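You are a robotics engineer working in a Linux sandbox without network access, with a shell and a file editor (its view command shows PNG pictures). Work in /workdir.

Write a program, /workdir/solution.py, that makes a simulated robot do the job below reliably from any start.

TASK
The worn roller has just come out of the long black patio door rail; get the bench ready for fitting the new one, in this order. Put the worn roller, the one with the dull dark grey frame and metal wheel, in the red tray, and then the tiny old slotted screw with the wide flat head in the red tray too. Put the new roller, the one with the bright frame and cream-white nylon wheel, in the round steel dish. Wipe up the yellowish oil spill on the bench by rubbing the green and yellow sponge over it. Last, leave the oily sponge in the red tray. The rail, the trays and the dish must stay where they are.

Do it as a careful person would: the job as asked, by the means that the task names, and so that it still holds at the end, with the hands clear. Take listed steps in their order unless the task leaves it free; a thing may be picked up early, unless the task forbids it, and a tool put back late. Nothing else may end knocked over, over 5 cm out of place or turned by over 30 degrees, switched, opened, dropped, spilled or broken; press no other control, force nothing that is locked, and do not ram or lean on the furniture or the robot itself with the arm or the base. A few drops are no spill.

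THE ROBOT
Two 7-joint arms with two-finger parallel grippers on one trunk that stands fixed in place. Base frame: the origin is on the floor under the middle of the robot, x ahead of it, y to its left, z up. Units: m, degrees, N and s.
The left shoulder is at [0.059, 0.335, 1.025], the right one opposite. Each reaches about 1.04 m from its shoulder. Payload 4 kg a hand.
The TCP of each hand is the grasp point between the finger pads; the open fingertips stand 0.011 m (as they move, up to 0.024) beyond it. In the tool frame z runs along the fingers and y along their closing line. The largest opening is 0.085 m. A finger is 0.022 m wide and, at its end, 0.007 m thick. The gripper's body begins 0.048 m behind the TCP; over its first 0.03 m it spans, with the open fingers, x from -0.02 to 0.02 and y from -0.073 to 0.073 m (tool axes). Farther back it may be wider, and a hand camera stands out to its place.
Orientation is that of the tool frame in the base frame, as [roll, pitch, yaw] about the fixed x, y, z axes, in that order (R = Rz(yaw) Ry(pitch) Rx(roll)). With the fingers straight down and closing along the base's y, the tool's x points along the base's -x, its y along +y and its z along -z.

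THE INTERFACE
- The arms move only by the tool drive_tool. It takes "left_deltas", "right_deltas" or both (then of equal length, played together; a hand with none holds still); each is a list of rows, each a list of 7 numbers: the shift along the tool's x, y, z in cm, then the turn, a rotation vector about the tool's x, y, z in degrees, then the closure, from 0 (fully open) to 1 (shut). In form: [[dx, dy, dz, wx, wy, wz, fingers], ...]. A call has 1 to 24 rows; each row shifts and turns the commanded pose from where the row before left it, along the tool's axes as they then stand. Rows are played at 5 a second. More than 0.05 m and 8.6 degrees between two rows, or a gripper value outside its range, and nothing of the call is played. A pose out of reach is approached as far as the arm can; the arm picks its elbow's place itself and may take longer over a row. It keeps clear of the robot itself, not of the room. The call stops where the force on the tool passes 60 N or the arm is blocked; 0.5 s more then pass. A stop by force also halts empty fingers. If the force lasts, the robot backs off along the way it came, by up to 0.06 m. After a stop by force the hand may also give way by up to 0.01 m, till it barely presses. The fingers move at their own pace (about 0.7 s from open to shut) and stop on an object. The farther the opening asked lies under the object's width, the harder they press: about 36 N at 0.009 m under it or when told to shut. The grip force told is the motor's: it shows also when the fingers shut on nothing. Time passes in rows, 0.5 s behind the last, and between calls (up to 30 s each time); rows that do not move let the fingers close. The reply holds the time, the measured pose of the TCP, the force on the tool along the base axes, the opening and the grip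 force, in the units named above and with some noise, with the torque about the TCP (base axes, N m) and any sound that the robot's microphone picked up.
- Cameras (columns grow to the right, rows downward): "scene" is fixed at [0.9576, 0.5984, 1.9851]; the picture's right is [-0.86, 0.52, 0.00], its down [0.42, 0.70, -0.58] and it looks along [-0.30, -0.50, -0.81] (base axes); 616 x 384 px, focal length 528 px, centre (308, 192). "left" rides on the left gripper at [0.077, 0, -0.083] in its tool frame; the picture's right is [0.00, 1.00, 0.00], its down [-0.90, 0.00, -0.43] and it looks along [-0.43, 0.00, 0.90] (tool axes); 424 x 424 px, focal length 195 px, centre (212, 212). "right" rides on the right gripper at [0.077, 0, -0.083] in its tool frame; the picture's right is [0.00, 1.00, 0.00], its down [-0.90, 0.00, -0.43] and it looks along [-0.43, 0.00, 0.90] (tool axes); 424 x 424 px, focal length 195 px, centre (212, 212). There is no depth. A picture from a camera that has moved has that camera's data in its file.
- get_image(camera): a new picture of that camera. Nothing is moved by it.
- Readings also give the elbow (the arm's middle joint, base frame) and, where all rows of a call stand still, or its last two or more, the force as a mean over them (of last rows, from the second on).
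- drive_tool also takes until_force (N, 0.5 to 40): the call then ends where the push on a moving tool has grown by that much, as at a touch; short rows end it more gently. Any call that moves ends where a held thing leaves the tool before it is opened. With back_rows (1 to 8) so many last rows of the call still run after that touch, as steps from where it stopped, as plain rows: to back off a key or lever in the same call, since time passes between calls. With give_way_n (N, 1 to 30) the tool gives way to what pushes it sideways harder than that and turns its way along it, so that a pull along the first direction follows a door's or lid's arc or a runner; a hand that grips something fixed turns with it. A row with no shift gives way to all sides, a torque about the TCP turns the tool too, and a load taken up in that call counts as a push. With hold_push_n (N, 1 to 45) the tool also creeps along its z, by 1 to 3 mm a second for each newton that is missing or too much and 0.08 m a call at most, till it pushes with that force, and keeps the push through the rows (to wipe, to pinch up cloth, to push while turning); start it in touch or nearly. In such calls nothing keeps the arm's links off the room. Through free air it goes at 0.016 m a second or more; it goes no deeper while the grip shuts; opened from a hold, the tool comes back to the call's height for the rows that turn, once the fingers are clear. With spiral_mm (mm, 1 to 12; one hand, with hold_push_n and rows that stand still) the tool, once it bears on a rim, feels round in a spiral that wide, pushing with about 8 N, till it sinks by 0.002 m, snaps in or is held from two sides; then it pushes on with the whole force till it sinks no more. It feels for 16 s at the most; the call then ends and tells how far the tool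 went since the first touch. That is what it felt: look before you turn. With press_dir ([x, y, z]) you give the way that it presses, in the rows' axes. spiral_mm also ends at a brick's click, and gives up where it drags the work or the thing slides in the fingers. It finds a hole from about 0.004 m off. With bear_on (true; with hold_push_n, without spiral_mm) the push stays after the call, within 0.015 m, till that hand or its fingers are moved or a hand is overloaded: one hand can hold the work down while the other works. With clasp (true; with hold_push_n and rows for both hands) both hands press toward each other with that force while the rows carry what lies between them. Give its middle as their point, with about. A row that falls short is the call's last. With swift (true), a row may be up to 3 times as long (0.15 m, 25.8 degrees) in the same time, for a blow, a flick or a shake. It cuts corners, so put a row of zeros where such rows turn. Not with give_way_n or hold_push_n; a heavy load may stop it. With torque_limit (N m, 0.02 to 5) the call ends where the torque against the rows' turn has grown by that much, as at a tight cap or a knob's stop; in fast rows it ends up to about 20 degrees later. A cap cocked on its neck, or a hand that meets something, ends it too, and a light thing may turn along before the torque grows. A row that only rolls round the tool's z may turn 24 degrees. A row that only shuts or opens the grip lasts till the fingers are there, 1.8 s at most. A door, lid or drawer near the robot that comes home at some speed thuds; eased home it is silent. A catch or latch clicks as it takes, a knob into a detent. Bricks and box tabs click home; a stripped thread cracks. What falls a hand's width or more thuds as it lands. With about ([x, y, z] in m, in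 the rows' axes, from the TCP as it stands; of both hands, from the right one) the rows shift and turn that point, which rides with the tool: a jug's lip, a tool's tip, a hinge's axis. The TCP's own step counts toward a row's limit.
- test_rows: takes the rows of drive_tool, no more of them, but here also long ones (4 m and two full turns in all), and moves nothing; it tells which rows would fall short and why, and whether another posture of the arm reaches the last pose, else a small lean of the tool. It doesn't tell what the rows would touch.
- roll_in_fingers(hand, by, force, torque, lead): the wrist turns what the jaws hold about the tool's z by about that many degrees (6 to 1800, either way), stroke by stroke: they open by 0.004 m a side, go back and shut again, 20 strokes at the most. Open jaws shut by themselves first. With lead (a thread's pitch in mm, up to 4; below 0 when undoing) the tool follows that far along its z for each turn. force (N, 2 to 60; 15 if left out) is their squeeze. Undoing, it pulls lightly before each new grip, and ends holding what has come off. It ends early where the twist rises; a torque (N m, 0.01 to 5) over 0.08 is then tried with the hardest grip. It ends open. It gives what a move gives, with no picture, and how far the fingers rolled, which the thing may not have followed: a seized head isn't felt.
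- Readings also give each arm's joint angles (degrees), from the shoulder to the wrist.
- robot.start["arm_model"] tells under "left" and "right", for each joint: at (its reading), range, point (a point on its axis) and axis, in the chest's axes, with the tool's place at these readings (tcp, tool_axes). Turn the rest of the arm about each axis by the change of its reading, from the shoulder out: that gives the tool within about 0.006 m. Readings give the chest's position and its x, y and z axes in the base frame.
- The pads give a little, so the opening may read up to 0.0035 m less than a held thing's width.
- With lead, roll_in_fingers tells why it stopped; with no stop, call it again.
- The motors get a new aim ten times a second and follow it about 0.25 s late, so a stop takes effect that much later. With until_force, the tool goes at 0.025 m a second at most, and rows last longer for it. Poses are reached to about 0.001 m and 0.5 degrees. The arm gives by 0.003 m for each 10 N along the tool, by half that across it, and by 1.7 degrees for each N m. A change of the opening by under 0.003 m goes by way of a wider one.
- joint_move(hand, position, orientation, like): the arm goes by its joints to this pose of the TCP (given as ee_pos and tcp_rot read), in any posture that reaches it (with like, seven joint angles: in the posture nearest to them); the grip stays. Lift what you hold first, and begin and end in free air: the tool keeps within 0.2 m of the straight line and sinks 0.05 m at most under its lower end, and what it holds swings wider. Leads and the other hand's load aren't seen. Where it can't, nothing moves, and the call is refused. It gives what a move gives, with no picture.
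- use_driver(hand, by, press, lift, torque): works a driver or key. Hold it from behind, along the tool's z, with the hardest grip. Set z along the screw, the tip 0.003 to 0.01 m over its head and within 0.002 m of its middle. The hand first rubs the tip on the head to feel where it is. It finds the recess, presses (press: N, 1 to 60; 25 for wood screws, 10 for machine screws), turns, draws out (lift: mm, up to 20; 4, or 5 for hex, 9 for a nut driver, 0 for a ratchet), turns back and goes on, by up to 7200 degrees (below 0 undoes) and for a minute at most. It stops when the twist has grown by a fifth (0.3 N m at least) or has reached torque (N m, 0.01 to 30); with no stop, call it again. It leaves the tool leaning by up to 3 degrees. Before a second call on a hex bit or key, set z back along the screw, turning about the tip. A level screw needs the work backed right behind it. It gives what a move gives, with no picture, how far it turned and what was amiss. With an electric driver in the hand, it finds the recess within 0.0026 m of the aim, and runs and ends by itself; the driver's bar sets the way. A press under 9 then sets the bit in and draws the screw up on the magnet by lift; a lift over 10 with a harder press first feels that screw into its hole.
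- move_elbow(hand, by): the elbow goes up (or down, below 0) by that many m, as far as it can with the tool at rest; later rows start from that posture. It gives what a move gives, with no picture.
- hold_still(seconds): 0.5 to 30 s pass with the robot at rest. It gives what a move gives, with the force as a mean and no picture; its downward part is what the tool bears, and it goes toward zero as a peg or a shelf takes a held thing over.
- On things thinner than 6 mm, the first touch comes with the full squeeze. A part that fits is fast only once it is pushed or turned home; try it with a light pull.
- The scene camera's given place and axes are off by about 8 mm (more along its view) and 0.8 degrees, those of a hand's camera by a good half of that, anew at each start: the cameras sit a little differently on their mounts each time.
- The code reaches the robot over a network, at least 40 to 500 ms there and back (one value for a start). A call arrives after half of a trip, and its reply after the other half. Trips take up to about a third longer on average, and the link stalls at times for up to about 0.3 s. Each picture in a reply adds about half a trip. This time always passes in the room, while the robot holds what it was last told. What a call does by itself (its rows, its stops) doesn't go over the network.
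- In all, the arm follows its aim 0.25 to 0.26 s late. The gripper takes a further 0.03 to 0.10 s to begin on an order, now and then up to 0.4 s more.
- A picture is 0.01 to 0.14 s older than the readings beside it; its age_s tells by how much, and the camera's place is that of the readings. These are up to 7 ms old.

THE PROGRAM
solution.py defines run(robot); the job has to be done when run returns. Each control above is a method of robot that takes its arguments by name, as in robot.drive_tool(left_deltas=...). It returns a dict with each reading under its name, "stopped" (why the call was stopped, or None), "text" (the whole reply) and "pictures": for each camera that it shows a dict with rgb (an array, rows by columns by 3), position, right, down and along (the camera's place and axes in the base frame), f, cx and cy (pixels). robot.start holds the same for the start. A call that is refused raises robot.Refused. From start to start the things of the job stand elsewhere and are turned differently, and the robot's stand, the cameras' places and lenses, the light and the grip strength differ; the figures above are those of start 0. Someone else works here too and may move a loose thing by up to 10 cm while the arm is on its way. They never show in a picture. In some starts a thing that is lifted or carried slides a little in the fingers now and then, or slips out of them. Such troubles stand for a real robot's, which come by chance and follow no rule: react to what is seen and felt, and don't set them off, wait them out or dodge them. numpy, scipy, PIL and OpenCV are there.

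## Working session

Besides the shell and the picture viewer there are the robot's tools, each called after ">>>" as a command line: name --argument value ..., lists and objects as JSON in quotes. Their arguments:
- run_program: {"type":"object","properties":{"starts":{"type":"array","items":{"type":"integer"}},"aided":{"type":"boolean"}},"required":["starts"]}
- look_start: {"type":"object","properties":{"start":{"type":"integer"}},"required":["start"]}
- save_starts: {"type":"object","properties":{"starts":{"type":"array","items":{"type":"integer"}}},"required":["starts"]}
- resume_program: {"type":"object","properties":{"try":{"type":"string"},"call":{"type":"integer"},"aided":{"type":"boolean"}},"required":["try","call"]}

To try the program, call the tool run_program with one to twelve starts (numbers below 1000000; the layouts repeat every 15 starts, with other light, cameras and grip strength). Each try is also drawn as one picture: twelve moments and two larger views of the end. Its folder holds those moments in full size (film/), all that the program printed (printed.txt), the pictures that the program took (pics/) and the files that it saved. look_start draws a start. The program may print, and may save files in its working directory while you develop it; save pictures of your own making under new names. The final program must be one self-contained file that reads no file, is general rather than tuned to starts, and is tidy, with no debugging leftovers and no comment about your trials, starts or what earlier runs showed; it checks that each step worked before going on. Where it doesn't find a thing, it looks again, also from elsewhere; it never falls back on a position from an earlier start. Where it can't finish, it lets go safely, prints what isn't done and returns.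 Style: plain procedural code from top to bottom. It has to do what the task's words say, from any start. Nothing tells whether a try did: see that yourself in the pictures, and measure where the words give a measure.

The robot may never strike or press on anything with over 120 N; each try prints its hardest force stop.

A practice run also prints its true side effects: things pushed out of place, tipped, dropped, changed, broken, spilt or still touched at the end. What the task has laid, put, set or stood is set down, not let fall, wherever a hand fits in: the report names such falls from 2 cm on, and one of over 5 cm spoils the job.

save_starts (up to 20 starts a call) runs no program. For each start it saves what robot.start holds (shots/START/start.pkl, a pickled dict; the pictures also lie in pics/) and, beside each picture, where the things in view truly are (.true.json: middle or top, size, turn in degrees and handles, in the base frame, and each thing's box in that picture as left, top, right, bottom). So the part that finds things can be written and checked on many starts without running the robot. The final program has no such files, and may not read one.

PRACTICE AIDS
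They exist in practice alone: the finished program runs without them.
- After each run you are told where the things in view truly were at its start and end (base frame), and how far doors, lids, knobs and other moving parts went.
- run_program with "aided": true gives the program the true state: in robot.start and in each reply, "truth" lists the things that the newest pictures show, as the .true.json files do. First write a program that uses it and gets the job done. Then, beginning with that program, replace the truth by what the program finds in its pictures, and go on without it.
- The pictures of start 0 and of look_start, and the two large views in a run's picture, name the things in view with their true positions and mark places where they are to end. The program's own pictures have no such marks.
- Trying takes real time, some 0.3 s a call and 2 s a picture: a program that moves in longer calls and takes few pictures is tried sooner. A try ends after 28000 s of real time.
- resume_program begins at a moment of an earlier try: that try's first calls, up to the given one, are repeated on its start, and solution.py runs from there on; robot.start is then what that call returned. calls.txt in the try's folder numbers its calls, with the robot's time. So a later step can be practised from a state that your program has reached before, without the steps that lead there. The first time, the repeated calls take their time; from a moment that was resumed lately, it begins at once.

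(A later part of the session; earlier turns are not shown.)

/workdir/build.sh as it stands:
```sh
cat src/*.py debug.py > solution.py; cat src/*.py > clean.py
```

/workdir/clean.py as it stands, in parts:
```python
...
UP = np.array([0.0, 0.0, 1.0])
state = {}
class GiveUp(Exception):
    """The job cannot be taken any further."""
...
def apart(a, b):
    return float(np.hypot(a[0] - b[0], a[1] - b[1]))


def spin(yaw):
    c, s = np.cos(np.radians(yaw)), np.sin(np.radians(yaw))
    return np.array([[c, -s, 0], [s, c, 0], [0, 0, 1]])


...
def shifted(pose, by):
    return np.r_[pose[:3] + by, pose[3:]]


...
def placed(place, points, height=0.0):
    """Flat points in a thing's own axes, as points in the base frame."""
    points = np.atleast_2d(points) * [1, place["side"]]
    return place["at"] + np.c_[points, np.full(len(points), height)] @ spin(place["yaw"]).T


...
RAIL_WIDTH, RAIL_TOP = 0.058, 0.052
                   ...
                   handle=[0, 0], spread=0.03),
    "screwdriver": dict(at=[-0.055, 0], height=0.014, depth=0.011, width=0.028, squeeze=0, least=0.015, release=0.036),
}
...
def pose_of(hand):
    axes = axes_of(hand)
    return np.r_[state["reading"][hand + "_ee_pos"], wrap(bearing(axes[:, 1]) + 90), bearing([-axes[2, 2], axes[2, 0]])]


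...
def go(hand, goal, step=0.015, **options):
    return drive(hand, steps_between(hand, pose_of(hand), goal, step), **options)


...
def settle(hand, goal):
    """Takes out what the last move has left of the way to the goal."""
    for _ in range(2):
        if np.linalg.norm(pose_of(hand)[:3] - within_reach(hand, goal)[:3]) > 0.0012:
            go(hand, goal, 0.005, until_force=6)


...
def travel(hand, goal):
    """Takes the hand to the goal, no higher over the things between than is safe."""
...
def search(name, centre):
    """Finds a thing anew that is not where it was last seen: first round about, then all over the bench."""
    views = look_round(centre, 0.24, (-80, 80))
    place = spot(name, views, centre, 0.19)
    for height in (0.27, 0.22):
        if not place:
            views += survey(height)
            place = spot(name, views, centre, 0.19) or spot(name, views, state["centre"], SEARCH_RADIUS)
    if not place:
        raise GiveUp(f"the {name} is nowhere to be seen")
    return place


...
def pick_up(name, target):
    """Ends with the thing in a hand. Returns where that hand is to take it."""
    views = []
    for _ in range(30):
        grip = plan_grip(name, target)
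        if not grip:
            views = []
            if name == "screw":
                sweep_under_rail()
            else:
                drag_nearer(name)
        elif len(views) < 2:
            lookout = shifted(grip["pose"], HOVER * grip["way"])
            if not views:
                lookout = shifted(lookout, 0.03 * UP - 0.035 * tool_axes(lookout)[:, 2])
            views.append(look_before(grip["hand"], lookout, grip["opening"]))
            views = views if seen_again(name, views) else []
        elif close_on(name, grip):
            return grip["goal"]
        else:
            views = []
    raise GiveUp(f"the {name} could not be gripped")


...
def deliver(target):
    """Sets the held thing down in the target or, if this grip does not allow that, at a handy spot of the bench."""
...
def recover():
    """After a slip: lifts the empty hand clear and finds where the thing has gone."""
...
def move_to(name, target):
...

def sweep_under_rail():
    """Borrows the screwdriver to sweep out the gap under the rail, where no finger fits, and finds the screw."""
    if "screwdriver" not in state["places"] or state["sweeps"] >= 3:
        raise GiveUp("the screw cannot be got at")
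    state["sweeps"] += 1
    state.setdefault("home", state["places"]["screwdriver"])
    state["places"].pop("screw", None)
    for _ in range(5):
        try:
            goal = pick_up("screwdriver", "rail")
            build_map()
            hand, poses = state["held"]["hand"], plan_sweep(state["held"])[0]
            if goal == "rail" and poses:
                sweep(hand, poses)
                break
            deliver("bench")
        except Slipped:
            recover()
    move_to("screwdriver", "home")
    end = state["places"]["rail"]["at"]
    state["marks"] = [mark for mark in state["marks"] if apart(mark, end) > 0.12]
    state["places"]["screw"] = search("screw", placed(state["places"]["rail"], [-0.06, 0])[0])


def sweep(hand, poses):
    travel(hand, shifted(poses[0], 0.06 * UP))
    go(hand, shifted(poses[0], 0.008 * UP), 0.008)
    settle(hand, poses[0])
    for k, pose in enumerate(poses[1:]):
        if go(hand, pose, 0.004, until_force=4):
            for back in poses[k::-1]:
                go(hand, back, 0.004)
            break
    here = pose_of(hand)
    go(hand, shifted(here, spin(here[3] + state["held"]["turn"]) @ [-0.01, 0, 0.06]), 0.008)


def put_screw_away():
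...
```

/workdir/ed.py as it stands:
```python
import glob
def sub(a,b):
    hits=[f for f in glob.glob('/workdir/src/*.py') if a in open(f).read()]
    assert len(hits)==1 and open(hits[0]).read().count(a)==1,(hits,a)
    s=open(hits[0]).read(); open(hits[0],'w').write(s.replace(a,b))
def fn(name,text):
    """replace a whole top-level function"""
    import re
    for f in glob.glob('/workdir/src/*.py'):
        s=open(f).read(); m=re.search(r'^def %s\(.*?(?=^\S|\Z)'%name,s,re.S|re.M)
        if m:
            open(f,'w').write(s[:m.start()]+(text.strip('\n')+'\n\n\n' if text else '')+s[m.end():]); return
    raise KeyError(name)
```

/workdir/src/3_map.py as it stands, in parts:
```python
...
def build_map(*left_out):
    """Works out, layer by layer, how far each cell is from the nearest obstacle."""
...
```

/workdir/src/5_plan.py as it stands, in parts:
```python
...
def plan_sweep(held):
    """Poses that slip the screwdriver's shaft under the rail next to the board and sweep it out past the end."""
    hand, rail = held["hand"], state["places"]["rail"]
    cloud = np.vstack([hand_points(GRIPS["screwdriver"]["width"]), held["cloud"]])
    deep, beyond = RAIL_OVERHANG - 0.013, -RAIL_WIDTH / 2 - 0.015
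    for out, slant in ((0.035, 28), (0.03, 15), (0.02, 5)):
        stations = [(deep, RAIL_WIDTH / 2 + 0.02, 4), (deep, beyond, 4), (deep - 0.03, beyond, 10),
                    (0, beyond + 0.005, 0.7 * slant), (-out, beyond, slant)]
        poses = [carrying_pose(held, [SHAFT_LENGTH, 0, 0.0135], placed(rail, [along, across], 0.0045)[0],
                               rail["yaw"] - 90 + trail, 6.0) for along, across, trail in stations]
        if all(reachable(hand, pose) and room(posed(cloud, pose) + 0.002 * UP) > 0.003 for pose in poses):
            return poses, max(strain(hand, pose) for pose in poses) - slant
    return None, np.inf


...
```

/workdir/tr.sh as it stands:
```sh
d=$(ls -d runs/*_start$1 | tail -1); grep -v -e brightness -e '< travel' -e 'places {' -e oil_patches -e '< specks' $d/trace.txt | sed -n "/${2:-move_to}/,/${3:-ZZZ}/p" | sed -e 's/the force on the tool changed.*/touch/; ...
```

View /workdir/v/o1.png

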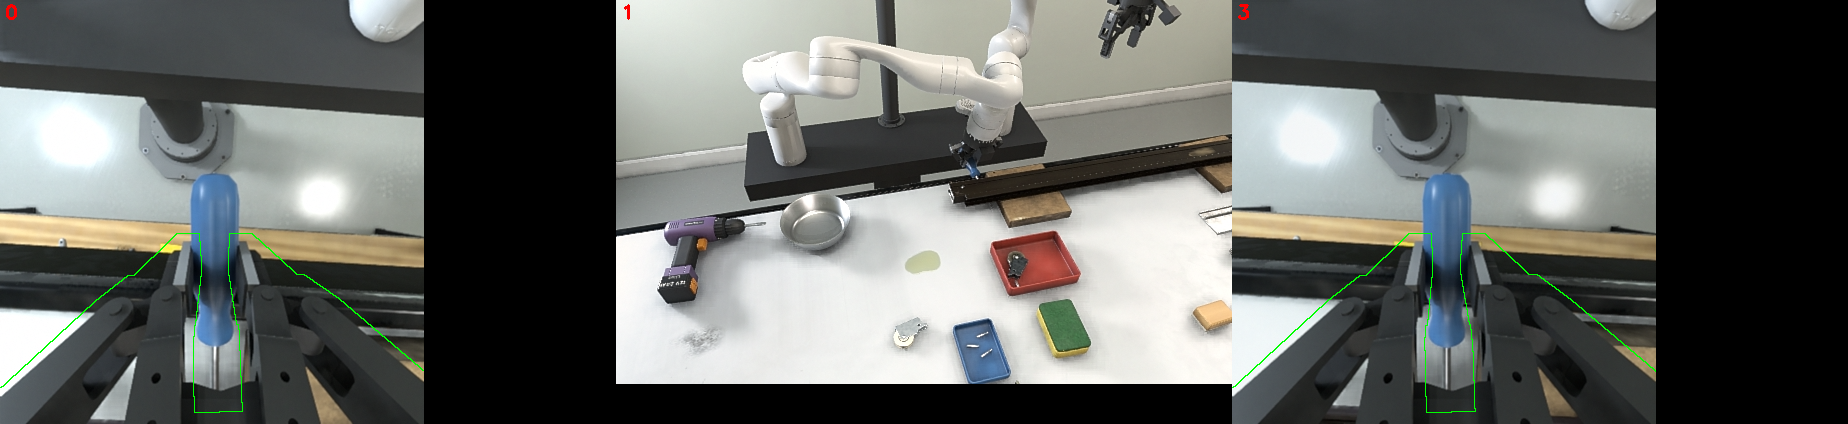

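```bash
cd /workdir && for r in runs/016_start14 runs/015_start14 runs/015_start13; do grep -e '> set_down' -e 'until_force=3' $r/trace.txt | sed -e 's/the force on the tool changed.*/touch/; s/  */ /g' | cut -c1-150; done; sh tr.sh 14 'move_to new' | grep -e '^ *[<>]' -e touch | cut -c1-150 | grep -v -e 'spot' -e None | head -70
```

```text
 > set_down [ 0.742 0.1906 0.89 359.9997 8.2 ]
 #46 drive left 9 until_force=3 t 140.6 [0.742, 0.1908, 0.8901] F [0.2, 0.3, 0.7] w 0.0416 g 36.1 stopped in row 9 (left hand): touch
 > set_down [ 0.8064 0.2026 0.8977 359.9997 19.9 ]
 #70 drive left 9 until_force=3 t 191.0 [0.8067, 0.2033, 0.8977] F [0.4, -0.3, 0.6] w 0.0114 g 36.5 stopped in row 9 (left hand): touch
 #80 drive right 12 until_force=3 t 220.7 [0.9855, -0.0966, 0.8964] F [-1.0, 0.4, 0.0] w 0.0039 g 0.1 stopped in row 9 (right hand): touch
 > set_down [ 0.6209 -0.0243 0.8844 329.9997 60.1 ]
 #98 drive left 8 until_force=3 t 267.1 [0.6208, -0.0249, 0.8849] F [-0.9, 0.5, 0.4] w 0.0415 g 36.8 stopped in row 8 (left hand): touch
 > set_down [ 0.5907 -0.2114 0.8881 359.9997 -0.1 ]
 #119 drive right 9 until_force=3 t 309.9 [0.5917, -0.2108, 0.8881] F [0.5, 0.2, 0.5] w 0.0416 g 34.9 stopped in row 9 (right hand): touch
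 #134 drive left 12 until_force=3 t 342.4 [0.8179, 0.07, 0.9148] F [-0.3, 0.7, 2.2] w 0.0298 g 0.1 stopped in row 12 (left hand): touch
 > set_down [ 0.6138 -0.0327 0.8989 389.9997 40.4004]
 #164 drive right 8 until_force=3 t 414.2 [0.6136, -0.0315, 0.9014] F [-0.6, 0.3, 2.2] w 0.0414 g 5.5 stopped in row 8 (right hand): touch
 > set_down [ 0.7721 0.247 0.9025 359.9997 11.9002]
 #185 drive left 9 until_force=3 t 458.6 [0.7728, 0.2471, 0.9063] F [-0.5, 1.0, 1.9] w 0.0409 g 6.3 stopped in row 8 (left hand): touch
 > set_down [ 0.7601 0.1909 0.8897 314.988 8. ]
 #46 drive left 8 until_force=3 t 145.2 [0.7591, 0.1904, 0.8899] F [-0.3, 0.0, 0.6] w 0.0417 g 36.5 stopped in row 7 (left hand): touch
 > set_down [ 0.6881 -0.0705 0.8887 374.988 36.1 ]
 #73 drive right 8 until_force=3 t 203.8 [0.6885, -0.0708, 0.8888] F [-0.4, 0.5, 1.7] w 0.0262 g 35.8 stopped in row 8 (right hand): touch
 > set_down [ 0.6976 -0.1045 0.8876 359.988 4.4 ]
 #89 drive right 8 until_force=3 t 238.5 [0.6982, -0.1045, 0.8877] F [0.4, 0.2, 0.6] w 0.0261 g 35.8 stopped in row 8 (right hand): touch
 > set_down [ 0.6979 -0.1047 0.8869 359.988 3.8 ]
 #104 drive right 8 until_force=3 t 270.7 [0.6989, -0.1052, 0.887] F [-1.2, 0.1, 0.6] w 0.026 g 36.0 stopped in row 8 (right hand): touch
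 > set_down [ 0.698 -0.1049 0.8871 359.988 4. ]
 #121 drive right 8 until_force=3 t 305.0 [0.6981, -0.1035, 0.8874] F [0.0, -0.3, -0.1] w 0.0256 g 36.2 stopped in row 8 (right hand): touch
 > set_down [ 0.6989 -0.1046 0.8868 359.988 4.2001]
 #136 drive right 8 until_force=3 t 336.6 [0.6994, -0.105, 0.887] F [0.1, -0.7, -0.2] w 0.0257 g 35.9 stopped in row 8 (right hand): touch
 > set_down [ 0.8969 -0.2018 0.8886 353.6123 35.9002]
 #154 drive right 8 until_force=3 t 371.2 [0.8969, -0.2025, 0.8884] F [-0.1, -1.0, 0.8] w 0.0263 g 35.7 stopped in row 8 (right hand): touch
 > set_down [ 0.6616 0.1362 0.8885 314.9971 0.1 ]
 #46 drive left 9 until_force=3 t 126.5 [0.6628, 0.1374, 0.8913] F [-0.1, 0.4, 1.1] w 0.0411 g 37.1 stopped in row 7 (left hand): touch
 > set_down [ 0.6794 -0.1569 0.8901 359.9971 15.8002]
 #69 drive right 8 until_force=3 t 169.0 [0.6793, -0.1573, 0.8917] F [-0.3, 0.1, -0.1] w 0.0254 g 37.4 stopped in row 8 (right hand): touch
 > set_down [ 0.6853 -0.1549 0.8874 359.9971 0.1 ]
 #86 drive right 8 until_force=3 t 198.0 [0.6856, -0.1549, 0.888] F [-0.3, -0.2, 0.4] w 0.0255 g 37.6 stopped in row 8 (right hand): touch
 > set_down [ 0.6836 -0.1549 0.8866 359.9971 0.2 ]
 #102 drive right 8 until_force=3 t 224.8 [0.6854, -0.1534, 0.8864] F [-0.6, 0.1, 1.1] w 0.0255 g 37.4 stopped in row 8 (right hand): touch
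 > set_down [ 0.6831 -0.1552 0.8853 359.9971 0. ]
 #118 drive right 8 until_force=3 t 251.3 [0.6839, -0.1549, 0.8854] F [0.0, -0.9, 0.0] w 0.0255 g 37.7 stopped in row 8 (right hand): touch
 > set_down [ 0.6839 -0.1553 0.8857 359.9971 -0.1 ]
 #135 drive right 9 until_force=3 t 278.4 [0.6836, -0.1557, 0.8856] F [1.2, -0.1, -0.4] w 0.0257 g 37.4 stopped in row 9 (right hand): touch
 > set_down [ 0.8004 -0.251 0.8886 353.6493 15.7008]
 #151 drive right 8 until_force=3 t 302.7 [0.8003, -0.2496, 0.8909] F [-0.6, 0.0, 0.2] w 0.0263 g 37.0 stopped in row 8 (right hand): touch
> move_to new roller dish
 > pick_up new roller dish
 > drag_nearer new roller
 < plan_drag new roller => [right,[[ 0.9862 -0.0975 0.8955 14.3634 54. ],[ 0.9795 -0.0956 0.8955 17.4884 54. ],[ 0.9728 -0.0937 0.8955 20.6134 54. ],[
 #80 right 12 uf=3 t 220.7 [0.9855, -0.0966, 0.8964] F [-1.0, 0.4, 0.0] w 0.0039 g 0.1  row 9 : touch
 < plan_grip new roller dish => {hand=left pose=[ 0.9472 -0.0698 0.8831 331.5042 60. ] opening=0.0695 way=[-0.7611 0.4132 0.5 ] cost=45.67 goal=bench}
 < plan_grip new roller dish => {hand=left pose=[ 0.9469 -0.0689 0.8831 332.1492 60. ] opening=0.0695 way=[-0.7657 0.4046 0.5 ] cost=37.34 goal=bench}
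 < plan_grip new roller dish => {hand=left pose=[ 0.9466 -0.0689 0.8831 332.2064 60. ] opening=0.0695 way=[-0.7661 0.4038 0.5 ] cost=37.22 goal=bench}
 > close_on new roller {hand=left pose=[ 0.9466 -0.0689 0.8831 332.2064 60. ] opening=0.0695 way=[-0.7661 0.4038 0.5 ] cost=37.22 goal=bench}
 < close_on => True (20.0s)
 < pick_up => bench (81.9s)
 > deliver bench
 > set_down [ 0.6209 -0.0243 0.8844 329.9997 60.1 ]
 #98 left 8 uf=3 t 267.1 [0.6208, -0.0249, 0.8849] F [-0.9, 0.5, 0.4] w 0.0415 g 36.8  row 8 : touch
 > look_after new roller
 > pick_up new roller dish
 < plan_grip new roller dish => {hand=right pose=[ 0.6302 -0.0304 0.8848 330.8711 0. ] opening=0.0695 way=[-0. -0. 1.] cost=11.63 goal=dish} 
 < plan_grip new roller dish => {hand=right pose=[ 0.6307 -0.0309 0.8848 330.436 0. ] opening=0.0695 way=[-0. -0. 1.] cost=3.716 goal=dish} 
 < plan_grip new roller dish => {hand=right pose=[ 0.6306 -0.0309 0.8848 330.3698 0. ] opening=0.0695 way=[-0. -0. 1.] cost=3.7 goal=dish} 
 > close_on new roller {hand=right pose=[ 0.6306 -0.0309 0.8848 330.3698 0. ] opening=0.0695 way=[-0. -0. 1.] cost=3.7 goal=dish}
 < close_on => True (15.7s)
 < pick_up => dish (35.3s)
 > deliver dish
 > set_down [ 0.5907 -0.2114 0.8881 359.9997 -0.1 ]
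 #119 right 9 uf=3 t 309.9 [0.5917, -0.2108, 0.8881] F [0.5, 0.2, 0.5] w 0.0416 g 34.9  row 9 : touch
 > look_after new roller
 > search new roller [ 0.5714 -0.2175 0.8638]
 < search => {at=[ 0.5721 -0.2167 0.8638] score=0.4954 yaw=180} (9.4s)
> pick_up sponge red tray
 > drag_nearer sponge
 < plan_drag sponge => [left,[[ 0.8177 0.0704 0.9164 -4.2246 24. ],[ 0.8177 0.0704 0.9164 -10.6532 24. ],[ 0.8177 0.0704 0.9164 -17.0818 24. ],[ 0.817
 #134 left 12 uf=3 t 342.4 [0.8179, 0.07, 0.9148] F [-0.3, 0.7, 2.2] w 0.0298 g 0.1  row 12 : touch
 < plan_grip sponge red tray => {hand=right pose=[ 0.8123 0.0637 0.8957 48.2179 36. ] opening=0.085 way=[-0.3916 -0.4383 0.809 ] cost=28.62 goal=bench
 < plan_grip sponge red tray => {hand=right pose=[ 0.8162 0.0654 0.8955 48.9098 40. ] opening=0.085 way=[-0.4225 -0.4845 0.766 ] cost=20.53 goal=bench
 < plan_grip sponge red tray => {hand=right pose=[ 0.8161 0.0657 0.8955 48.8152 40. ] opening=0.085 way=[-0.4233 -0.4838 0.766 ] cost=20.51 goal=bench
 > close_on sponge {hand=right pose=[ 0.8161 0.0657 0.8955 48.8152 40. ] opening=0.085 way=[-0.4233 -0.4838 0.766 ] cost=20.51 goal=bench}
 < close_on => True (22.3s)
< pick_up => bench (75.2s)
> rub <(788, 3)>
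 #151 right 10 uf=4 t 382.7 [0.7118, 0.0579, 0.9008] F [-0.4, -1.2, 2.8] w 0.0416 g 5.5  row 10 : touch
< rub => True (56.3s)
< oil_left => [] (9.1s)
> move_to sponge red tray
 > deliver red tray
 > set_down [ 0.6138 -0.0327 0.8989 389.9997 40.4004]
 #164 right 8 uf=3 t 414.2 [0.6136, -0.0315, 0.9014] F [-0.6, 0.3, 2.2] w 0.0414 g 5.5  row 8 : touch
 > look_after sponge
 > pick_up sponge red tray
 < plan_grip sponge red tray => {hand=left pose=[ 0.6129 -0.0313 0.8948 28.9601 12. ] opening=0.085 way=[-0.1819 -0.1007 0.9781] cost=18.33 goal=red t
 < plan_grip sponge red tray => {hand=left pose=[ 0.6121 -0.0273 0.8948 28.9684 12. ] opening=0.085 way=[-0.1819 -0.1007 0.9781] cost=10.3 goal=red tr
 < plan_grip sponge red tray => {hand=left pose=[ 0.61 -0.0328 0.8948 28.359 12. ] opening=0.085 way=[-0.183 -0.0988 0.9781] cost=10.32 goal=red tray}
 > close_on sponge {hand=left pose=[ 0.61 -0.0328 0.8948 28.359 12. ] opening=0.085 way=[-0.183 -0.0988 0.9781] cost=10.32 goal=red tray}
 < close_on => True (15.9s)
 < pick_up => red tray (29.2s)
 > deliver red tray
 > set_down [ 0.7721 0.247 0.9025 359.9997 11.9002]
 #185 left 9 uf=3 t 458.6 [0.7728, 0.2471, 0.9063] F [-0.5, 1.0, 1.9] w 0.0409 g 6.3  row 8 : touch
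 > look_after sponge
```

```bash
cd /workdir && python - <<'E'
from ed import *
sub("-RAIL_WIDTH / 2 - 0.015\n","-RAIL_WIDTH / 2 - 0.01\n")
sub("""[along, across], 0.0045)[0],
                               rail["yaw"] - 90 + trail, 6.0)""","""[along, across], 0.003)[0],
                               rail["yaw"] - 90 + trail, 8.0)""")
sub("(0, beyond + 0.005, 0.7 * slant)","(0, beyond, 0.7 * slant)")
sub("at=[-0.055, 0]","at=[-0.05, 0]")
sub("""    if not place:
        raise GiveUp(f"the {name} is nowhere to be seen")
    return place
""","""    if not place and name != "screw":
        raise GiveUp(f"the {name} is nowhere to be seen")
    return place or sweep_under_rail()
""")
sub("""                sweep_under_rail()
            else:""","""                state["places"][name] = sweep_under_rail()
            else:""")
fn('sweep_under_rail','''
def sweep_under_rail():
    """Borrows the screwdriver to sweep out the gap under the rail, where no finger fits. Returns the screw's place."""
    if "screwdriver" not in state["places"] or state["sweeps"] >= 3:
        raise GiveUp("the screw is nowhere to be seen or cannot be got at")
    state["sweeps"] += 1
    state.setdefault("home", state["places"]["screwdriver"])
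    state["places"].pop("screw", None)
    for _ in range(5):
        try:
            goal = pick_up("screwdriver", "rail")
            build_map()
            hand, poses = state["held"]["hand"], plan_sweep(state["held"])[0]
            if goal == "rail" and poses:
                for rise in (0, 0.002, 0.004):
                    if sweep(hand, [shifted(pose, rise * UP) for pose in poses]):
                        break
                break
            deliver("bench")
        except Slipped:
            recover()
    move_to("screwdriver", "home")
    end = state["places"]["rail"]["at"]
    state["marks"] = [mark for mark in state["marks"] if apart(mark, end) > 0.12]
    return search("screw", placed(state["places"]["rail"], [-0.06, 0])[0])
''')
fn('sweep','''
def sweep(hand, poses):
    """Takes the screwdriver through the poses, or back the same way if it meets something. Returns whether it got through."""
    travel(hand, shifted(poses[0], 0.06 * UP))
    go(hand, shifted(poses[0], 0.008 * UP), 0.008)
    settle(hand, poses[0])
    blocked = next((k for k in range(1, len(poses)) if go(hand, poses[k], 0.003, until_force=5)), 0)
    for pose in poses[:blocked][::-1]:
        go(hand, pose, 0.004)
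    here = pose_of(hand)
    go(hand, shifted(here, spin(here[3] + state["held"]["turn"]) @ [-0.01, 0, 0.06]), 0.008)
    return not blocked
''')
sub("""        sweep_under_rail()
    move_to("screw\"""","""        state["places"]["screw"] = sweep_under_rail()
    move_to("screw\"""")
E
sh build.sh
```

```text
(no output)
```

>>> run_program --starts '[13,1,2,3,4,5]' --aided true

```text
start 13: the program ran to its end; ended at 1685 s after 971 calls; force stops 0; side effects: sponge was laid on the spill, not wiped over it; picture: runs/018_start13/film.png
truly, at the start (base frame, m): worn door roller middle [0.468, 0.083, 0.918], turned -70.0 degrees; red scrap tray middle [0.68, 0.17, 0.875], turned -90.0 degrees; new nylon roller middle [0.766, -0.104, 0.867], turned 102.0 degrees; parts dish middle [0.482, -0.257, 0.882], turned -159.0 degrees; sponge middle [0.83, 0.163, 0.876]; worn wheel at the rail's vice end middle [0.452, 0.099, 0.918], turned to 0.0 degrees (shut 0.0, open 360.0); deck board offcut middle [0.488, 0.234, 0.872], turned -90.0 degrees; driver chuck middle [0.453, -0.429, 0.885], turned to -0.0 degrees (shut 0.0, open 360.0); torque collar middle [0.451, -0.456, 0.885], turned to 80.0 degrees (shut 0.0, open 240.0); driver trigger middle [0.489, -0.494, 0.885], slid to -0.0 (shut 0.0, open 0.008); direction switch middle [0.419, -0.506, 0.885], slid to 0.014 (shut 0.0, open 0.014); cordless driver middle [0.499, -0.52, 0.885], turned 86.0 degrees; orange front battery latch middle [0.593, -0.498, 0.885], turned to -0.0 degrees (shut 0.0, open 7.0); nylon roller wheel middle [0.78, -0.123, 0.867], turned to -0.0 degrees (shut 0.0, open 360.0)
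truly, at the end (base frame, m): worn door roller middle [0.68, 0.126, 0.871], turned -45.0 degrees; red scrap tray middle [0.68, 0.17, 0.875], turned -90.0 degrees; new nylon roller middle [0.766, -0.104, 0.867], turned 102.0 degrees; parts dish middle [0.482, -0.257, 0.882], turned -159.0 degrees; sponge middle [0.83, 0.163, 0.876]; patio door rail middle [0.47, 0.47, 0.898], turned -92.0 degrees; direction switch middle [0.419, -0.506, 0.885], slid to 0.014 (shut 0.0, open 0.014); torque collar middle [0.451, -0.456, 0.885], turned to 80.0 degrees (shut 0.0, open 240.0); driver chuck middle [0.453, -0.429, 0.885], turned to -0.0 degrees (shut 0.0, open 360.0); cordless driver middle [0.499, -0.52, 0.885], turned 86.0 degrees; driver trigger middle [0.489, -0.494, 0.885], slid to -0.0 (shut 0.0, open 0.008); orange front battery latch middle [0.593, -0.498, 0.885], turned to -0.0 degrees (shut 0.0, open 7.0); orange-latched battery middle [0.583, -0.526, 0.885], turned 86.0 degrees; deck board offcut middle [0.488, 0.234, 0.872], turned -90.0 degrees
truly, parts that move: worn wheel at the rail's vice end turns from 0 (shut) to 360 (open) degrees: 0 at the start, 0 to 1.8 on the way, 1.8 at the end; driver chuck turns from 0 (shut) to 360 (open) degrees: -0 at the start, -0 to -0 on the way, -0 at the end; torque collar turns from 0 (shut) to 240 (open) degrees: 80 at the start, 80 to 80 on the way, 80 at the end; driver trigger slides from 0 (shut) to 8 (open) mm: -0 at the start, -0 to -0 on the way, -0 at the end; direction switch slides from 0 (shut) to 14 (open) mm: 14 at the start, 14 to 14 on the way, 14 at the end; orange front battery latch turns from 0 (shut) to 7 (open) degrees: -0 at the start, -0 to -0 on the way, -0 at the end; nylon roller wheel turns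 from 0 (shut) to 360 (open) degrees: -0 at the start, -0 to -0 on the way, -0 at the end; pliers handle turns from 0 (shut) to 26 (open) degrees: 11 at the start, 11 to 11 on the way, 11 at the end
Stopped: the screw could not be gripped. Not done: screw into the red tray; new roller into the dish; wiping up the oil; sponge into the red tray.

start 1: the program ran to its end; ended at 335 s after 146 calls; force stops 0; side effects: none; picture: runs/018_start1/film.png
truly, at the start (base frame, m): worn door roller middle [0.307, 0.495, 0.918], turned -25.0 degrees; red scrap tray middle [0.396, 0.707, 0.875], turned -45.0 degrees; old slotted screw middle [0.319, 0.665, 0.868], turned -155.0 degrees; new nylon roller middle [0.768, 0.679, 0.867], turned -18.0 degrees; parts dish middle [0.532, 0.271, 0.882], turned -179.0 degrees; sponge middle [0.53, 0.63, 0.876]; worn wheel at the rail's vice end middle [0.285, 0.496, 0.918], turned to 0.0 degrees (shut 0.0, open 360.0); old hollow rivet middle [0.459, 0.7, 0.866], turned -45.0 degrees; new hollow rivet middle [0.592, 0.689, 0.866], turned -127.0 degrees; blue parts tray middle [0.622, 0.7, 0.868], turned 45.0 degrees; deck board offcut middle [0.215, 0.617, 0.872], turned -45.0 degrees; nylon roller wheel middle [0.745, 0.676, 0.867], turned to -0.0 degrees (shut 0.0, open 360.0); flat screwdriver middle [0.739, 0.464, 0.873], turned -142.0 degrees; driver chuck middle [0.659, 0.124, 0.885], turned to -0.0 degrees (shut 0.0, open 360.0); torque collar middle [0.677, 0.103, 0.885], turned to 80.0 degrees (shut 0.0, open 240.0); direction switch middle [0.69, 0.045, 0.885], slid to 0.014 (shut 0.0, open 0.014)
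truly, at the end (base frame, m): worn door roller middle [0.426, 0.682, 0.871], turned -1.0 degrees; red scrap tray middle [0.396, 0.707, 0.875], turned -45.0 degrees; old slotted screw middle [0.427, 0.715, 0.872], turned -110.0 degrees; new nylon roller middle [0.544, 0.277, 0.871], turned -16.0 degrees; parts dish middle [0.532, 0.271, 0.882], turned -179.0 degrees; sponge middle [0.379, 0.723, 0.88]; deck board offcut middle [0.215, 0.617, 0.872], turned -45.0 degrees; worn wheel at the rail's vice end middle [0.406, 0.672, 0.871], turned to 3.0 degrees (shut 0.0, open 360.0); nylon roller wheel middle [0.521, 0.273, 0.871], turned to 2.8 degrees (shut 0.0, open 360.0); old hollow rivet middle [0.46, 0.7, 0.866], turned -45.0 degrees
truly, parts that move: worn wheel at the rail's vice end turns from 0 (shut) to 360 (open) degrees: 0 at the start, 0 to 3 on the way, 3 at the end; nylon roller wheel turns from 0 (shut) to 360 (open) degrees: -0 at the start, -0 to 2.8 on the way, 2.8 at the end; driver chuck turns from 0 (shut) to 360 (open) degrees: -0 at the start, -0 to -0 on the way, -0 at the end; torque collar turns from 0 (shut) to 240 (open) degrees: 80 at the start, 80 to 80 on the way, 80 at the end; direction switch slides from 0 (shut) to 14 (open) mm: 14 at the start, 14 to 14 on the way, 14 at the end; driver trigger slides from 0 (shut) to 8 (open) mm: -0 at the start, -0 to -0 on the way, -0 at the end; orange front battery latch turns from 0 (shut) to 7 (open) degrees: -0 at the start, -0 to -0 on the way, -0 at the end; pliers handle turns from 0 (shut) to 26 (open) degrees: 11 at the start, 11 to 11 on the way, 11 at the end
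The job is done.

start 2: the program ran to its end; ended at 356 s after 149 calls; force stops 0; side effects: none; picture: runs/018_start2/film.png
truly, at the start (base frame, m): worn door roller middle [0.518, 0.083, 0.918], turned -70.0 degrees; red scrap tray middle [0.73, 0.17, 0.875], turned -90.0 degrees; new nylon roller middle [0.732, -0.133, 0.867], turned -56.0 degrees; parts dish middle [0.51, -0.243, 0.882], turned -167.0 degrees; sponge middle [0.847, -0.142, 0.876]; worn wheel at the rail's vice end middle [0.502, 0.099, 0.918], turned to 0.0 degrees (shut 0.0, open 360.0); deck board offcut middle [0.538, 0.234, 0.872], turned -90.0 degrees; driver chuck middle [0.503, -0.429, 0.885], turned to -0.0 degrees (shut 0.0, open 360.0)
truly, at the end (base frame, m): worn door roller middle [0.717, 0.147, 0.871], turned 0.0 degrees; red scrap tray middle [0.73, 0.17, 0.875], turned -90.0 degrees; old slotted screw middle [0.765, 0.154, 0.872], turned -125.0 degrees; new nylon roller middle [0.516, -0.24, 0.871], turned -1.0 degrees; parts dish middle [0.51, -0.243, 0.882], turned -167.0 degrees; sponge middle [0.721, 0.202, 0.88]; direction switch middle [0.469, -0.506, 0.885], slid to 0.014 (shut 0.0, open 0.014); patio door rail middle [0.529, 0.47, 0.898], turned -90.0 degrees; torque collar middle [0.501, -0.456, 0.885], turned to 80.0 degrees (shut 0.0, open 240.0); driver chuck middle [0.503, -0.429, 0.885], turned to -0.0 degrees (shut 0.0, open 360.0); cordless driver middle [0.549, -0.52, 0.885], turned 86.0 degrees; driver trigger middle [0.539, -0.494, 0.885], slid to -0.0 (shut 0.0, open 0.008); nylon roller wheel middle [0.495, -0.249, 0.871], turned to 2.2 degrees (shut 0.0, open 360.0); orange front battery latch middle [0.643, -0.498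, 0.885], turned to -0.0 degrees (shut 0.0, open 7.0); orange-latched battery middle [0.633, -0.526, 0.885], turned 86.0 degrees; deck board offcut middle [0.538, 0.234, 0.872], turned -90.0 degrees
truly, parts that move: worn wheel at the rail's vice end turns from 0 (shut) to 360 (open) degrees: 0 at the start, 0 to 2.6 on the way, 2.6 at the end; driver chuck turns from 0 (shut) to 360 (open) degrees: -0 at the start, -0 to -0 on the way, -0 at the end; direction switch slides from 0 (shut) to 14 (open) mm: 14 at the start, 14 to 14 on the way, 14 at the end; torque collar turns from 0 (shut) to 240 (open) degrees: 80 at the start, 80 to 80 on the way, 80 at the end; driver trigger slides from 0 (shut) to 8 (open) mm: -0 at the start, -0 to -0 on the way, -0 at the end; orange front battery latch turns from 0 (shut) to 7 (open) degrees: -0 at the start, -0 to -0 on the way, -0 at the end; nylon roller wheel turns from 0 (shut) to 360 (open) degrees: -0 at the start, -0 to 2.2 on the way, 2.2 at the end; pliers handle turns from 0 (shut) to 26 (open) degrees: 11 at the start, 11 to 11 on the way, 11 at the end
The job is done.

start 3: the program ran to its end; ended at 279 s after 129 calls; force stops 0; side effects: none; picture: runs/018_start3/film.png
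truly, at the start (base frame, m): worn door roller middle [0.518, 0.083, 0.918], turned -70.0 degrees; red scrap tray middle [0.73, 0.17, 0.875], turned -90.0 degrees; old slotted screw middle [0.562, 0.016, 0.868], turned 0.0 degrees; new nylon roller middle [0.592, -0.17, 0.867], turned -60.0 degrees; parts dish middle [0.58, -0.338, 0.882], turned -19.0 degrees; sponge middle [0.77, 0.02, 0.876]; worn wheel at the rail's vice end middle [0.502, 0.099, 0.918], turned to 0.0 degrees (shut 0.0, open 360.0); nylon roller wheel middle [0.574, -0.157, 0.867], turned to -0.0 degrees (shut 0.0, open 360.0); deck board offcut middle [0.538, 0.234, 0.872], turned -90.0 degrees; driver chuck middle [0.503, -0.429, 0.885], turned to -0.0 degrees (shut 0.0, open 360.0); torque collar middle [0.501, -0.456, 0.885], turned to 80.0 degrees (shut 0.0, open 240.0); direction switch middle [0.469, -0.506, 0.885], slid to 0.014 (shut 0.0, open 0.014); driver trigger middle [0.539, -0.494, 0.885], slid to -0.0 (shut 0.0, open 0.008); cordless driver middle [0.549, -0.52, 0.885], turned 86.0 degrees
truly, at the end (base frame, m): worn door roller middle [0.719, 0.152, 0.871], turned 1.0 degrees; red scrap tray middle [0.73, 0.174, 0.875], turned -89.0 degrees; old slotted screw middle [0.766, 0.151, 0.868], turned 9.0 degrees; new nylon roller middle [0.587, -0.332, 0.871], turned -1.0 degrees; parts dish middle [0.58, -0.338, 0.882], turned -19.0 degrees; sponge middle [0.724, 0.208, 0.88]; direction switch middle [0.469, -0.506, 0.885], slid to 0.014 (shut 0.0, open 0.014); torque collar middle [0.501, -0.456, 0.885], turned to 80.0 degrees (shut 0.0, open 240.0); driver chuck middle [0.503, -0.429, 0.885], turned to -0.0 degrees (shut 0.0, open 360.0); patio door rail middle [0.529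, 0.47, 0.898], turned -90.0 degrees; cordless driver middle [0.549, -0.52, 0.885], turned 86.0 degrees; driver trigger middle [0.539, -0.494, 0.885], slid to -0.0 (shut 0.0, open 0.008); nylon roller wheel middle [0.566, -0.342, 0.871], turned to 1.0 degrees (shut 0.0, open 360.0); orange front battery latch middle [0.643, -0.498, 0.885], turned to -0.0 degrees (shut 0.0, open 7.0); orange-latched battery middle [0.633, -0.526, 0.885], turned 86.0 degrees; deck board offcut middle [0.538, 0.234, 0.872], turned -90.0 degrees
truly, parts that move: worn wheel at the rail's vice end turns from 0 (shut) to 360 (open) degrees: 0 at the start, 0 to 0.9 on the way, 0.9 at the end; nylon roller wheel turns from 0 (shut) to 360 (open) degrees: -0 at the start, -0 to 2.2 on the way, 1 at the end; driver chuck turns from 0 (shut) to 360 (open) degrees: -0 at the start, -0 to -0 on the way, -0 at the end; torque collar turns from 0 (shut) to 240 (open) degrees: 80 at the start, 80 to 80 on the way, 80 at the end; direction switch slides from 0 (shut) to 14 (open) mm: 14 at the start, 14 to 14 on the way, 14 at the end; driver trigger slides from 0 (shut) to 8 (open) mm: -0 at the start, -0 to -0 on the way, -0 at the end; orange front battery latch turns from 0 (shut) to 7 (open) degrees: -0 at the start, -0 to -0 on the way, -0 at the end; pliers handle turns from 0 (shut) to 26 (open) degrees: 11 at the start, 11 to 11 on the way, 11 at the end
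The job is done.

start 4: the program ran to its end; ended at 338 s after 155 calls; force stops 0; side effects: none; picture: runs/018_start4/film.png
truly, at the start (base frame, m): worn door roller middle [0.468, 0.083, 0.918], turned -70.0 degrees; red scrap tray middle [0.68, 0.17, 0.875], turned -90.0 degrees; old slotted screw middle [0.452, -0.176, 0.868], turned -177.0 degrees; new nylon roller middle [0.927, -0.078, 0.867], turned 150.0 degrees; parts dish middle [0.495, -0.289, 0.882], turned 102.0 degrees; sponge middle [0.726, -0.108, 0.876]; worn wheel at the rail's vice end middle [0.452, 0.099, 0.918], turned to 0.0 degrees (shut 0.0, open 360.0); driver chuck middle [0.453, -0.428, 0.885], turned to -0.0 degrees (shut 0.0, open 360.0); torque collar middle [0.452, -0.456, 0.885], turned to 80.0 degrees (shut 0.0, open 240.0); deck board offcut middle [0.488, 0.234, 0.872], turned -90.0 degrees; direction switch middle [0.419, -0.506, 0.885], slid to 0.014 (shut 0.0, open 0.014); driver trigger middle [0.489, -0.494, 0.885], slid to -0.0 (shut 0.0, open 0.008); cordless driver middle [0.499, -0.52, 0.885], turned 86.0 degrees; orange front battery latch middle [0.593, -0.498, 0.885], turned to -0.0 degrees (shut 0.0, open 7.0); orange-latched battery middle [0.583, -0.526, 0.885], turned 86.0 degrees
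truly, at the end (base frame, m): worn door roller middle [0.681, 0.127, 0.871], turned -46.0 degrees; red scrap tray middle [0.68, 0.17, 0.875], turned -90.0 degrees; new nylon roller middle [0.563, -0.317, 0.871], turned 179.0 degrees; parts dish middle [0.571, -0.31, 0.882], turned 105.0 degrees; sponge middle [0.675, 0.198, 0.88]; direction switch middle [0.419, -0.506, 0.885], slid to 0.014 (shut 0.0, open 0.014); patio door rail middle [0.479, 0.47, 0.898], turned -90.0 degrees; torque collar middle [0.452, -0.456, 0.885], turned to 80.0 degrees (shut 0.0, open 240.0); driver chuck middle [0.453, -0.428, 0.885], turned to -0.0 degrees (shut 0.0, open 360.0); cordless driver middle [0.499, -0.52, 0.885], turned 86.0 degrees; driver trigger middle [0.489, -0.494, 0.885], slid to -0.0 (shut 0.0, open 0.008); orange front battery latch middle [0.593, -0.498, 0.885], turned to -0.0 degrees (shut 0.0, open 7.0); orange-latched battery middle [0.583, -0.526, 0.885], turned 86.0 degrees; deck board offcut middle [0.488, 0.234, 0.872], turned -90.0 degrees; nylon roller wheel middle [0.584, -0.307, 0.871], turned to -1.7 degrees (shut 0.0, open 360.0)
truly, parts that move: worn wheel at the rail's vice end turns from 0 (shut) to 360 (open) degrees: 0 at the start, 0 to 1.4 on the way, 1.4 at the end; driver chuck turns from 0 (shut) to 360 (open) degrees: -0 at the start, -0 to -0 on the way, -0 at the end; torque collar turns from 0 (shut) to 240 (open) degrees: 80 at the start, 80 to 80 on the way, 80 at the end; direction switch slides from 0 (shut) to 14 (open) mm: 14 at the start, 14 to 14 on the way, 14 at the end; driver trigger slides from 0 (shut) to 8 (open) mm: -0 at the start, -0 to -0 on the way, -0 at the end; orange front battery latch turns from 0 (shut)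 to 7 (open) degrees: -0 at the start, -0 to -0 on the way, -0 at the end; nylon roller wheel turns from 0 (shut) to 360 (open) degrees: -0 at the start, -2.4 to -0 on the way, -1.7 at the end; pliers handle turns from 0 (shut) to 26 (open) degrees: 11 at the start, 11 to 11 on the way, 11 at the end
The job is done.

start 5: the program ran to its end; ended at 277 s after 128 calls; force stops 0; side effects: none; picture: runs/018_start5/film.png
truly, at the start (base frame, m): worn door roller middle [0.518, 0.083, 0.918], turned -70.0 degrees; red scrap tray middle [0.73, 0.17, 0.875], turned -90.0 degrees; old slotted screw middle [0.511, -0.137, 0.868], turned 152.0 degrees; new nylon roller middle [0.874, -0.165, 0.867], turned -8.0 degrees; parts dish middle [0.585, -0.323, 0.882], turned -93.0 degrees; sponge middle [0.623, -0.157, 0.876]; worn wheel at the rail's vice end middle [0.502, 0.099, 0.918], turned to 0.0 degrees (shut 0.0, open 360.0); deck board offcut middle [0.538, 0.234, 0.872], turned -90.0 degrees; patio door rail middle [0.529, 0.47, 0.898], turned -90.0 degrees; driver chuck middle [0.503, -0.428, 0.885], turned to -0.0 degrees (shut 0.0, open 360.0)
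truly, at the end (base frame, m): worn door roller middle [0.718, 0.147, 0.871], turned -1.0 degrees; red scrap tray middle [0.73, 0.17, 0.875], turned -90.0 degrees; old slotted screw middle [0.765, 0.15, 0.872], turned -178.0 degrees; new nylon roller middle [0.599, -0.325, 0.871], turned -31.0 degrees; parts dish middle [0.585, -0.323, 0.882], turned -93.0 degrees; sponge middle [0.721, 0.196, 0.88]; direction switch middle [0.469, -0.506, 0.885], slid to 0.014 (shut 0.0, open 0.014); torque collar middle [0.502, -0.456, 0.885], turned to 80.0 degrees (shut 0.0, open 240.0); patio door rail middle [0.529, 0.47, 0.898], turned -90.0 degrees; driver chuck middle [0.503, -0.428, 0.885], turned to -0.0 degrees (shut 0.0, open 360.0); cordless driver middle [0.549, -0.52, 0.885], turned 86.0 degrees; driver trigger middle [0.539, -0.494, 0.885], slid to -0.0 (shut 0.0, open 0.008); nylon roller wheel middle [0.576, -0.322, 0.871], turned to 2.0 degrees (shut 0.0, open 360.0); orange front battery latch middle [0.643, -0.498, 0.885], turned to -0.0 degrees (shut 0.0, open 7.0); orange-latched battery middle [0.633, -0.526, 0.885], turned 86.0 degrees; deck board offcut middle [0.538, 0.234, 0.872], turned -90.0 degrees
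truly, parts that move: worn wheel at the rail's vice end turns from 0 (shut) to 360 (open) degrees: 0 at the start, 0 to 3.2 on the way, 3.2 at the end; driver chuck turns from 0 (shut) to 360 (open) degrees: -0 at the start, -0 to -0 on the way, -0 at the end; direction switch slides from 0 (shut) to 14 (open) mm: 14 at the start, 14 to 14 on the way, 14 at the end; torque collar turns from 0 (shut) to 240 (open) degrees: 80 at the start, 80 to 80 on the way, 80 at the end; driver trigger slides from 0 (shut) to 8 (open) mm: -0 at the start, -0 to -0 on the way, -0 at the end; orange front battery latch turns from 0 (shut) to 7 (open) degrees: -0 at the start, -0 to -0 on the way, -0 at the end; nylon roller wheel turns from 0 (shut) to 360 (open) degrees: -0 at the start, -0 to 2 on the way, 2 at the end; pliers handle turns from 0 (shut) to 26 (open) degrees: 11 at the start, 11 to 11 on the way, 11 at the end
The job is done.
```

```bash
cd /workdir && sh tr.sh 13 '> sweep right' | grep -v 'spot screwdriver' | head -90 | cut -c1-150
```

```text
 > sweep right [[ 0.2812 0.1325 0.8995 -176.0314 19.8 ],[ 0.3692 0.1322 0.8995 -176.0314 19.8 ],[ 0.3709 0.0867 0.8995 -170.0314 19.8 ],[ 0.3709 0.019
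 #68 right 24 t 155.9 [0.3808, 0.0581, 0.9696] F [0.3, 0.3, -0.2] w 0.0254 g 37.3 
 #69 right 8 t 158.1 [0.282, 0.132, 0.9571] F [0.0, 0.2, -0.9] w 0.0254 g 37.5 
 #70 right 7 t 160.0 [0.2814, 0.1347, 0.9094] F [-0.4, 0.5, -1.5] w 0.0254 g 37.6 
 #71 right 3 uf=6 t 161.2 [0.2817, 0.1326, 0.9008] F [0.0, -0.4, 1.8] w 0.0254 g 37.8 
 #72 right 1 uf=6 t 161.9 [0.2813, 0.1322, 0.8998] F [0.3, 0.7, 3.4] w 0.026 g 37.3 
 #73 right 24 uf=5 t 167.2 [0.3407, 0.1325, 0.8977] F [0.1, -0.3, -1.8] w 0.0256 g 37.6  row 23 : touch
 #74 right 15 t 170.7 [0.2808, 0.1325, 0.8999] F [-0.5, -0.3, -0.3] w 0.0256 g 37.9 
 #75 right 8 t 172.8 [0.271, 0.1321, 0.958] F [-1.2, 0.2, -1.4] w 0.0256 g 37.4 
 < sweep => False (47.7s)
 > sweep right [[ 0.2812 0.1325 0.9015 -176.0314 19.8 ],[ 0.3692 0.1322 0.9015 -176.0314 19.8 ],[ 0.3709 0.0867 0.9015 -170.0314 19.8 ],[ 0.3709 0.019
 #76 right 2 t 173.8 [0.2812, 0.1325, 0.9608] F [0.0, 0.9, -1.3] w 0.0256 g 37.6 
 #77 right 7 t 175.8 [0.2817, 0.1321, 0.912] F [-0.7, -0.2, -1.2] w 0.0256 g 37.8 
 #78 right 3 uf=6 t 176.9 [0.28, 0.1323, 0.9015] F [-0.3, 0.4, -1.0] w 0.0256 g 37.5 
 #79 right 24 uf=5 t 182.1 [0.3399, 0.1323, 0.9013] F [0.3, 0.8, -0.7] w 0.0256 g 36.8  row 23 : touch
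 #80 right 15 t 185.7 [0.2812, 0.133, 0.902] F [-0.2, -0.7, -1.0] w 0.0256 g 37.6 
 #81 right 8 t 187.8 [0.2719, 0.1324, 0.9617] F [-0.7, 0.0, -1.5] w 0.0256 g 37.4 
 < sweep => False (30.2s)
 > sweep right [[ 0.2812 0.1325 0.9035 -176.0314 19.8 ],[ 0.3692 0.1322 0.9035 -176.0314 19.8 ],[ 0.3709 0.0867 0.9035 -170.0314 19.8 ],[ 0.3709 0.019
 #82 right 2 t 188.8 [0.2813, 0.1322, 0.9628] F [0.0, -0.1, -1.2] w 0.0256 g 37.4 
 #83 right 7 t 190.7 [0.2813, 0.1327, 0.9117] F [-0.2, -0.2, -0.8] w 0.0256 g 37.6 
 #84 right 2 uf=6 t 191.7 [0.2803, 0.1313, 0.9046] F [-0.4, -0.3, -0.5] w 0.0256 g 36.8 
 #85 right 1 uf=6 t 192.4 [0.2813, 0.1328, 0.9042] F [-0.1, 0.2, -1.2] w 0.0256 g 37.4 
 #86 right 24 uf=5 t 197.8 [0.3541, 0.1319, 0.9027] F [0.0, -0.1, -0.2] w 0.0256 g 37.3 
 #87 right 6 uf=5 t 199.5 [0.3712, 0.1325, 0.9027] F [-0.3, 0.1, 0.3] w 0.0256 g 38.1 
 #88 right 16 uf=5 t 203.3 [0.3705, 0.0875, 0.9029] F [-2.0, 0.3, 0.0] w 0.0256 g 37.3 
 #89 right 23 uf=5 t 208.5 [0.3708, 0.0193, 0.9048] F [-2.8, 0.6, 0.0] w 0.0256 g 37.5 
 #90 right 14 uf=5 t 211.3 [0.3733, -0.0079, 0.9055] F [-1.2, 0.2, 0.2] w 0.0256 g 37.1  row 12 : touch
 #91 right 7 t 213.3 [0.3716, 0.0196, 0.9056] F [-0.1, -1.8, 8.7] w 0.0256 g 37.4 
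 #92 right 17 t 217.2 [0.3713, 0.0864, 0.9054] F [-0.7, -2.4, 11.2] w 0.0256 g 37.3 
 #93 right 12 t 220.2 [0.3692, 0.1314, 0.9024] F [0.5, -1.0, 6.1] w 0.026 g 36.6 
 #94 right 23 t 225.3 [0.2807, 0.1344, 0.8999] F [-0.1, 0.6, -1.0] w 0.026 g 37.4 
 #95 right 8 t 227.5 [0.2702, 0.1329, 0.9598] F [0.1, -0.8, -0.7] w 0.026 g 36.6 
 < sweep => False (81.8s)
 > move_to screwdriver home
 > deliver home
 > set_down [ 0.7962 -0.2514 0.889 -6.2767 11.8 ]
 #96 right 24 t 233.0 [0.7172, -0.1895, 0.9734] F [0.9, -1.1, -1.7] w 0.0255 g 37.5 
 #97 right 9 t 235.4 [0.7981, -0.2498, 0.9313] F [-0.3, 0.2, -1.4] w 0.0255 g 37.0 
 #98 right 1 uf=6 t 236.1 [0.7957, -0.252, 0.9335] F [0.3, 0.3, -1.6] w 0.0255 g 36.5 
 #99 right 7 uf=4 t 238.1 [0.7964, -0.2515, 0.9042] F [-0.8, -0.3, 1.0] w 0.0261 g 37.5 
 #100 right 10 uf=3 t 239.4 [0.7957, -0.2511, 0.9001] F [-0.9, 0.9, 1.6] w 0.0261 g 37.3  row 4 : touch
 #101 right 5 t 241.3 [0.796, -0.2501, 0.9001] F [-0.2, 0.7, -0.9] w 0.0364 g 0.0 
 #102 right 6 t 243.1 [0.7945, -0.2519, 0.9586] F [-0.6, -0.8, -0.8] w 0.0364 g 0.0 
 < set_down => None (26.6s)
 < deliver => None (26.7s)
 > look_after screwdriver
 #103 right 3 t 244.8 [0.7946, -0.2519, 0.9591] F [-0.3, 0.5, 0.6] w 0.085 g 0.0 
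 #104 pic v19 right
 < look_after => None (3.4s)
 < move_to => None (30.1s)
 > search screw [ 0.4779 -0.0142 0.8597]
 #105 right 11 t 247.9 [0.4747, -0.0532, 0.9996] F [-0.3, -0.5, 0.5] w 0.085 g 0.0 
 #106 pic v20 right
 #107 right 14 t 251.4 [0.4462, -0.0028, 0.9995] F [0.7, -0.1, 0.1] w 0.085 g 0.1 
 #108 pic v21 right
 < spot screw [v20,v21] [ 0.4779 -0.0142 0.8597] 0.19 => None 
 #109 right 18 t 255.7 [0.4014, -0.2762, 1.0225] F [-0.8, 0.4, 0.8] w 0.085 g 0.1 
 #110 pic v22 right
 #111 right 13 t 259.2 [0.6118, -0.3607, 1.0295] F [0.7, -0.2, -0.6] w 0.085 g 0.0 
 #112 pic v23 right
 #113 right 7 t 261.4 [0.8138, -0.2492, 1.0185] F [0.6, 0.8, 0.1] w 0.085 g 0.1 
 #114 pic v24 right
 #115 right 8 t 263.6 [0.5998, -0.0801, 1.0319] F [1.1, -0.2, -0.2] w 0.085 g 0.0 
 #116 pic v25 right
 #117 right 13 t 267.4 [0.4278, -0.115, 1.0154] F [-0.8, -0.2, 0.2] w 0.085 g 0.1 
 #118 pic v26 right
 #119 right 11 t 270.4 [0.3579, -0.4543, 1.1687] F [0.3, -0.8, 0.1] w 0.085 g 0.1 
 #120 left 10 t 273.8 [0.3949, 0.1527, 1.0233] F [-0.4, -0.4, -0.1] w 0.0851 g 0.1 
 #121 pic v27 left
 #122 left 12 t 277.8 [0.6234, 0.2387, 1.025] F [1.0, -0.7, -0.3] w 0.0851 g 0.0 
 #123 pic v28 left
 #124 left 8 t 280.2 [0.8155, 0.1246, 1.0235] F [0.0, 0.1, -0.7] w 0.0851 g 0.0 
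 #125 pic v29 left
 #126 left 8 t 282.4 [0.5937, -0.0423, 1.0254] F [-0.2, 0.1, -1.5] w 0.0851 g 0.0 
 #127 pic v30 left
 #128 left 13 t 285.6 [0.4276, -0.0131, 1.0204] F [-0.2, 0.0, 0.1] w 0.0851 g 0.0 
 #129 pic v31 left
 < spot screw [v20,v21,v22,v23,v24] [ 0.4779 -0.0142 0.8597] 0.19 => {at=[0.4339 0.0708 0.8597] yaw=0 score=0} 
 < search => {at=[0.4339 0.0708 0.8597] yaw=0 score=0} (72.2s)
< sweep_under_rail => {at=[0.4339 0.0708 0.8597] yaw=0 score=0} (299.3s)
> move_to screw red tray
 > pick_up screw red tray
 < plan_grip screw red tray => {hand=left pose=[ 0.4275 0.0709 0.8885 359.8141 20. ] opening=0.04 way=[-0.342 0.0011 0.9397] cost=17.02 goal=red tray}
 #130 left 9 t 289.3 [0.3996, 0.0704, 0.9984] F [0.5, 1.1, 0.1] w 0.0851 g 0.0 
 #131 pic v32 left
 < spot screw [v32] [0.4339 0.0708 0.8597] 0.015 => None 
 > search screw [0.4339 0.0708 0.8597]
 #132 left 13 t 292.7 [0.3988, 0.0572, 1.0] F [-0.6, 0.4, -0.8] w 0.0851 g 0.1 
 #133 pic v33 left
```

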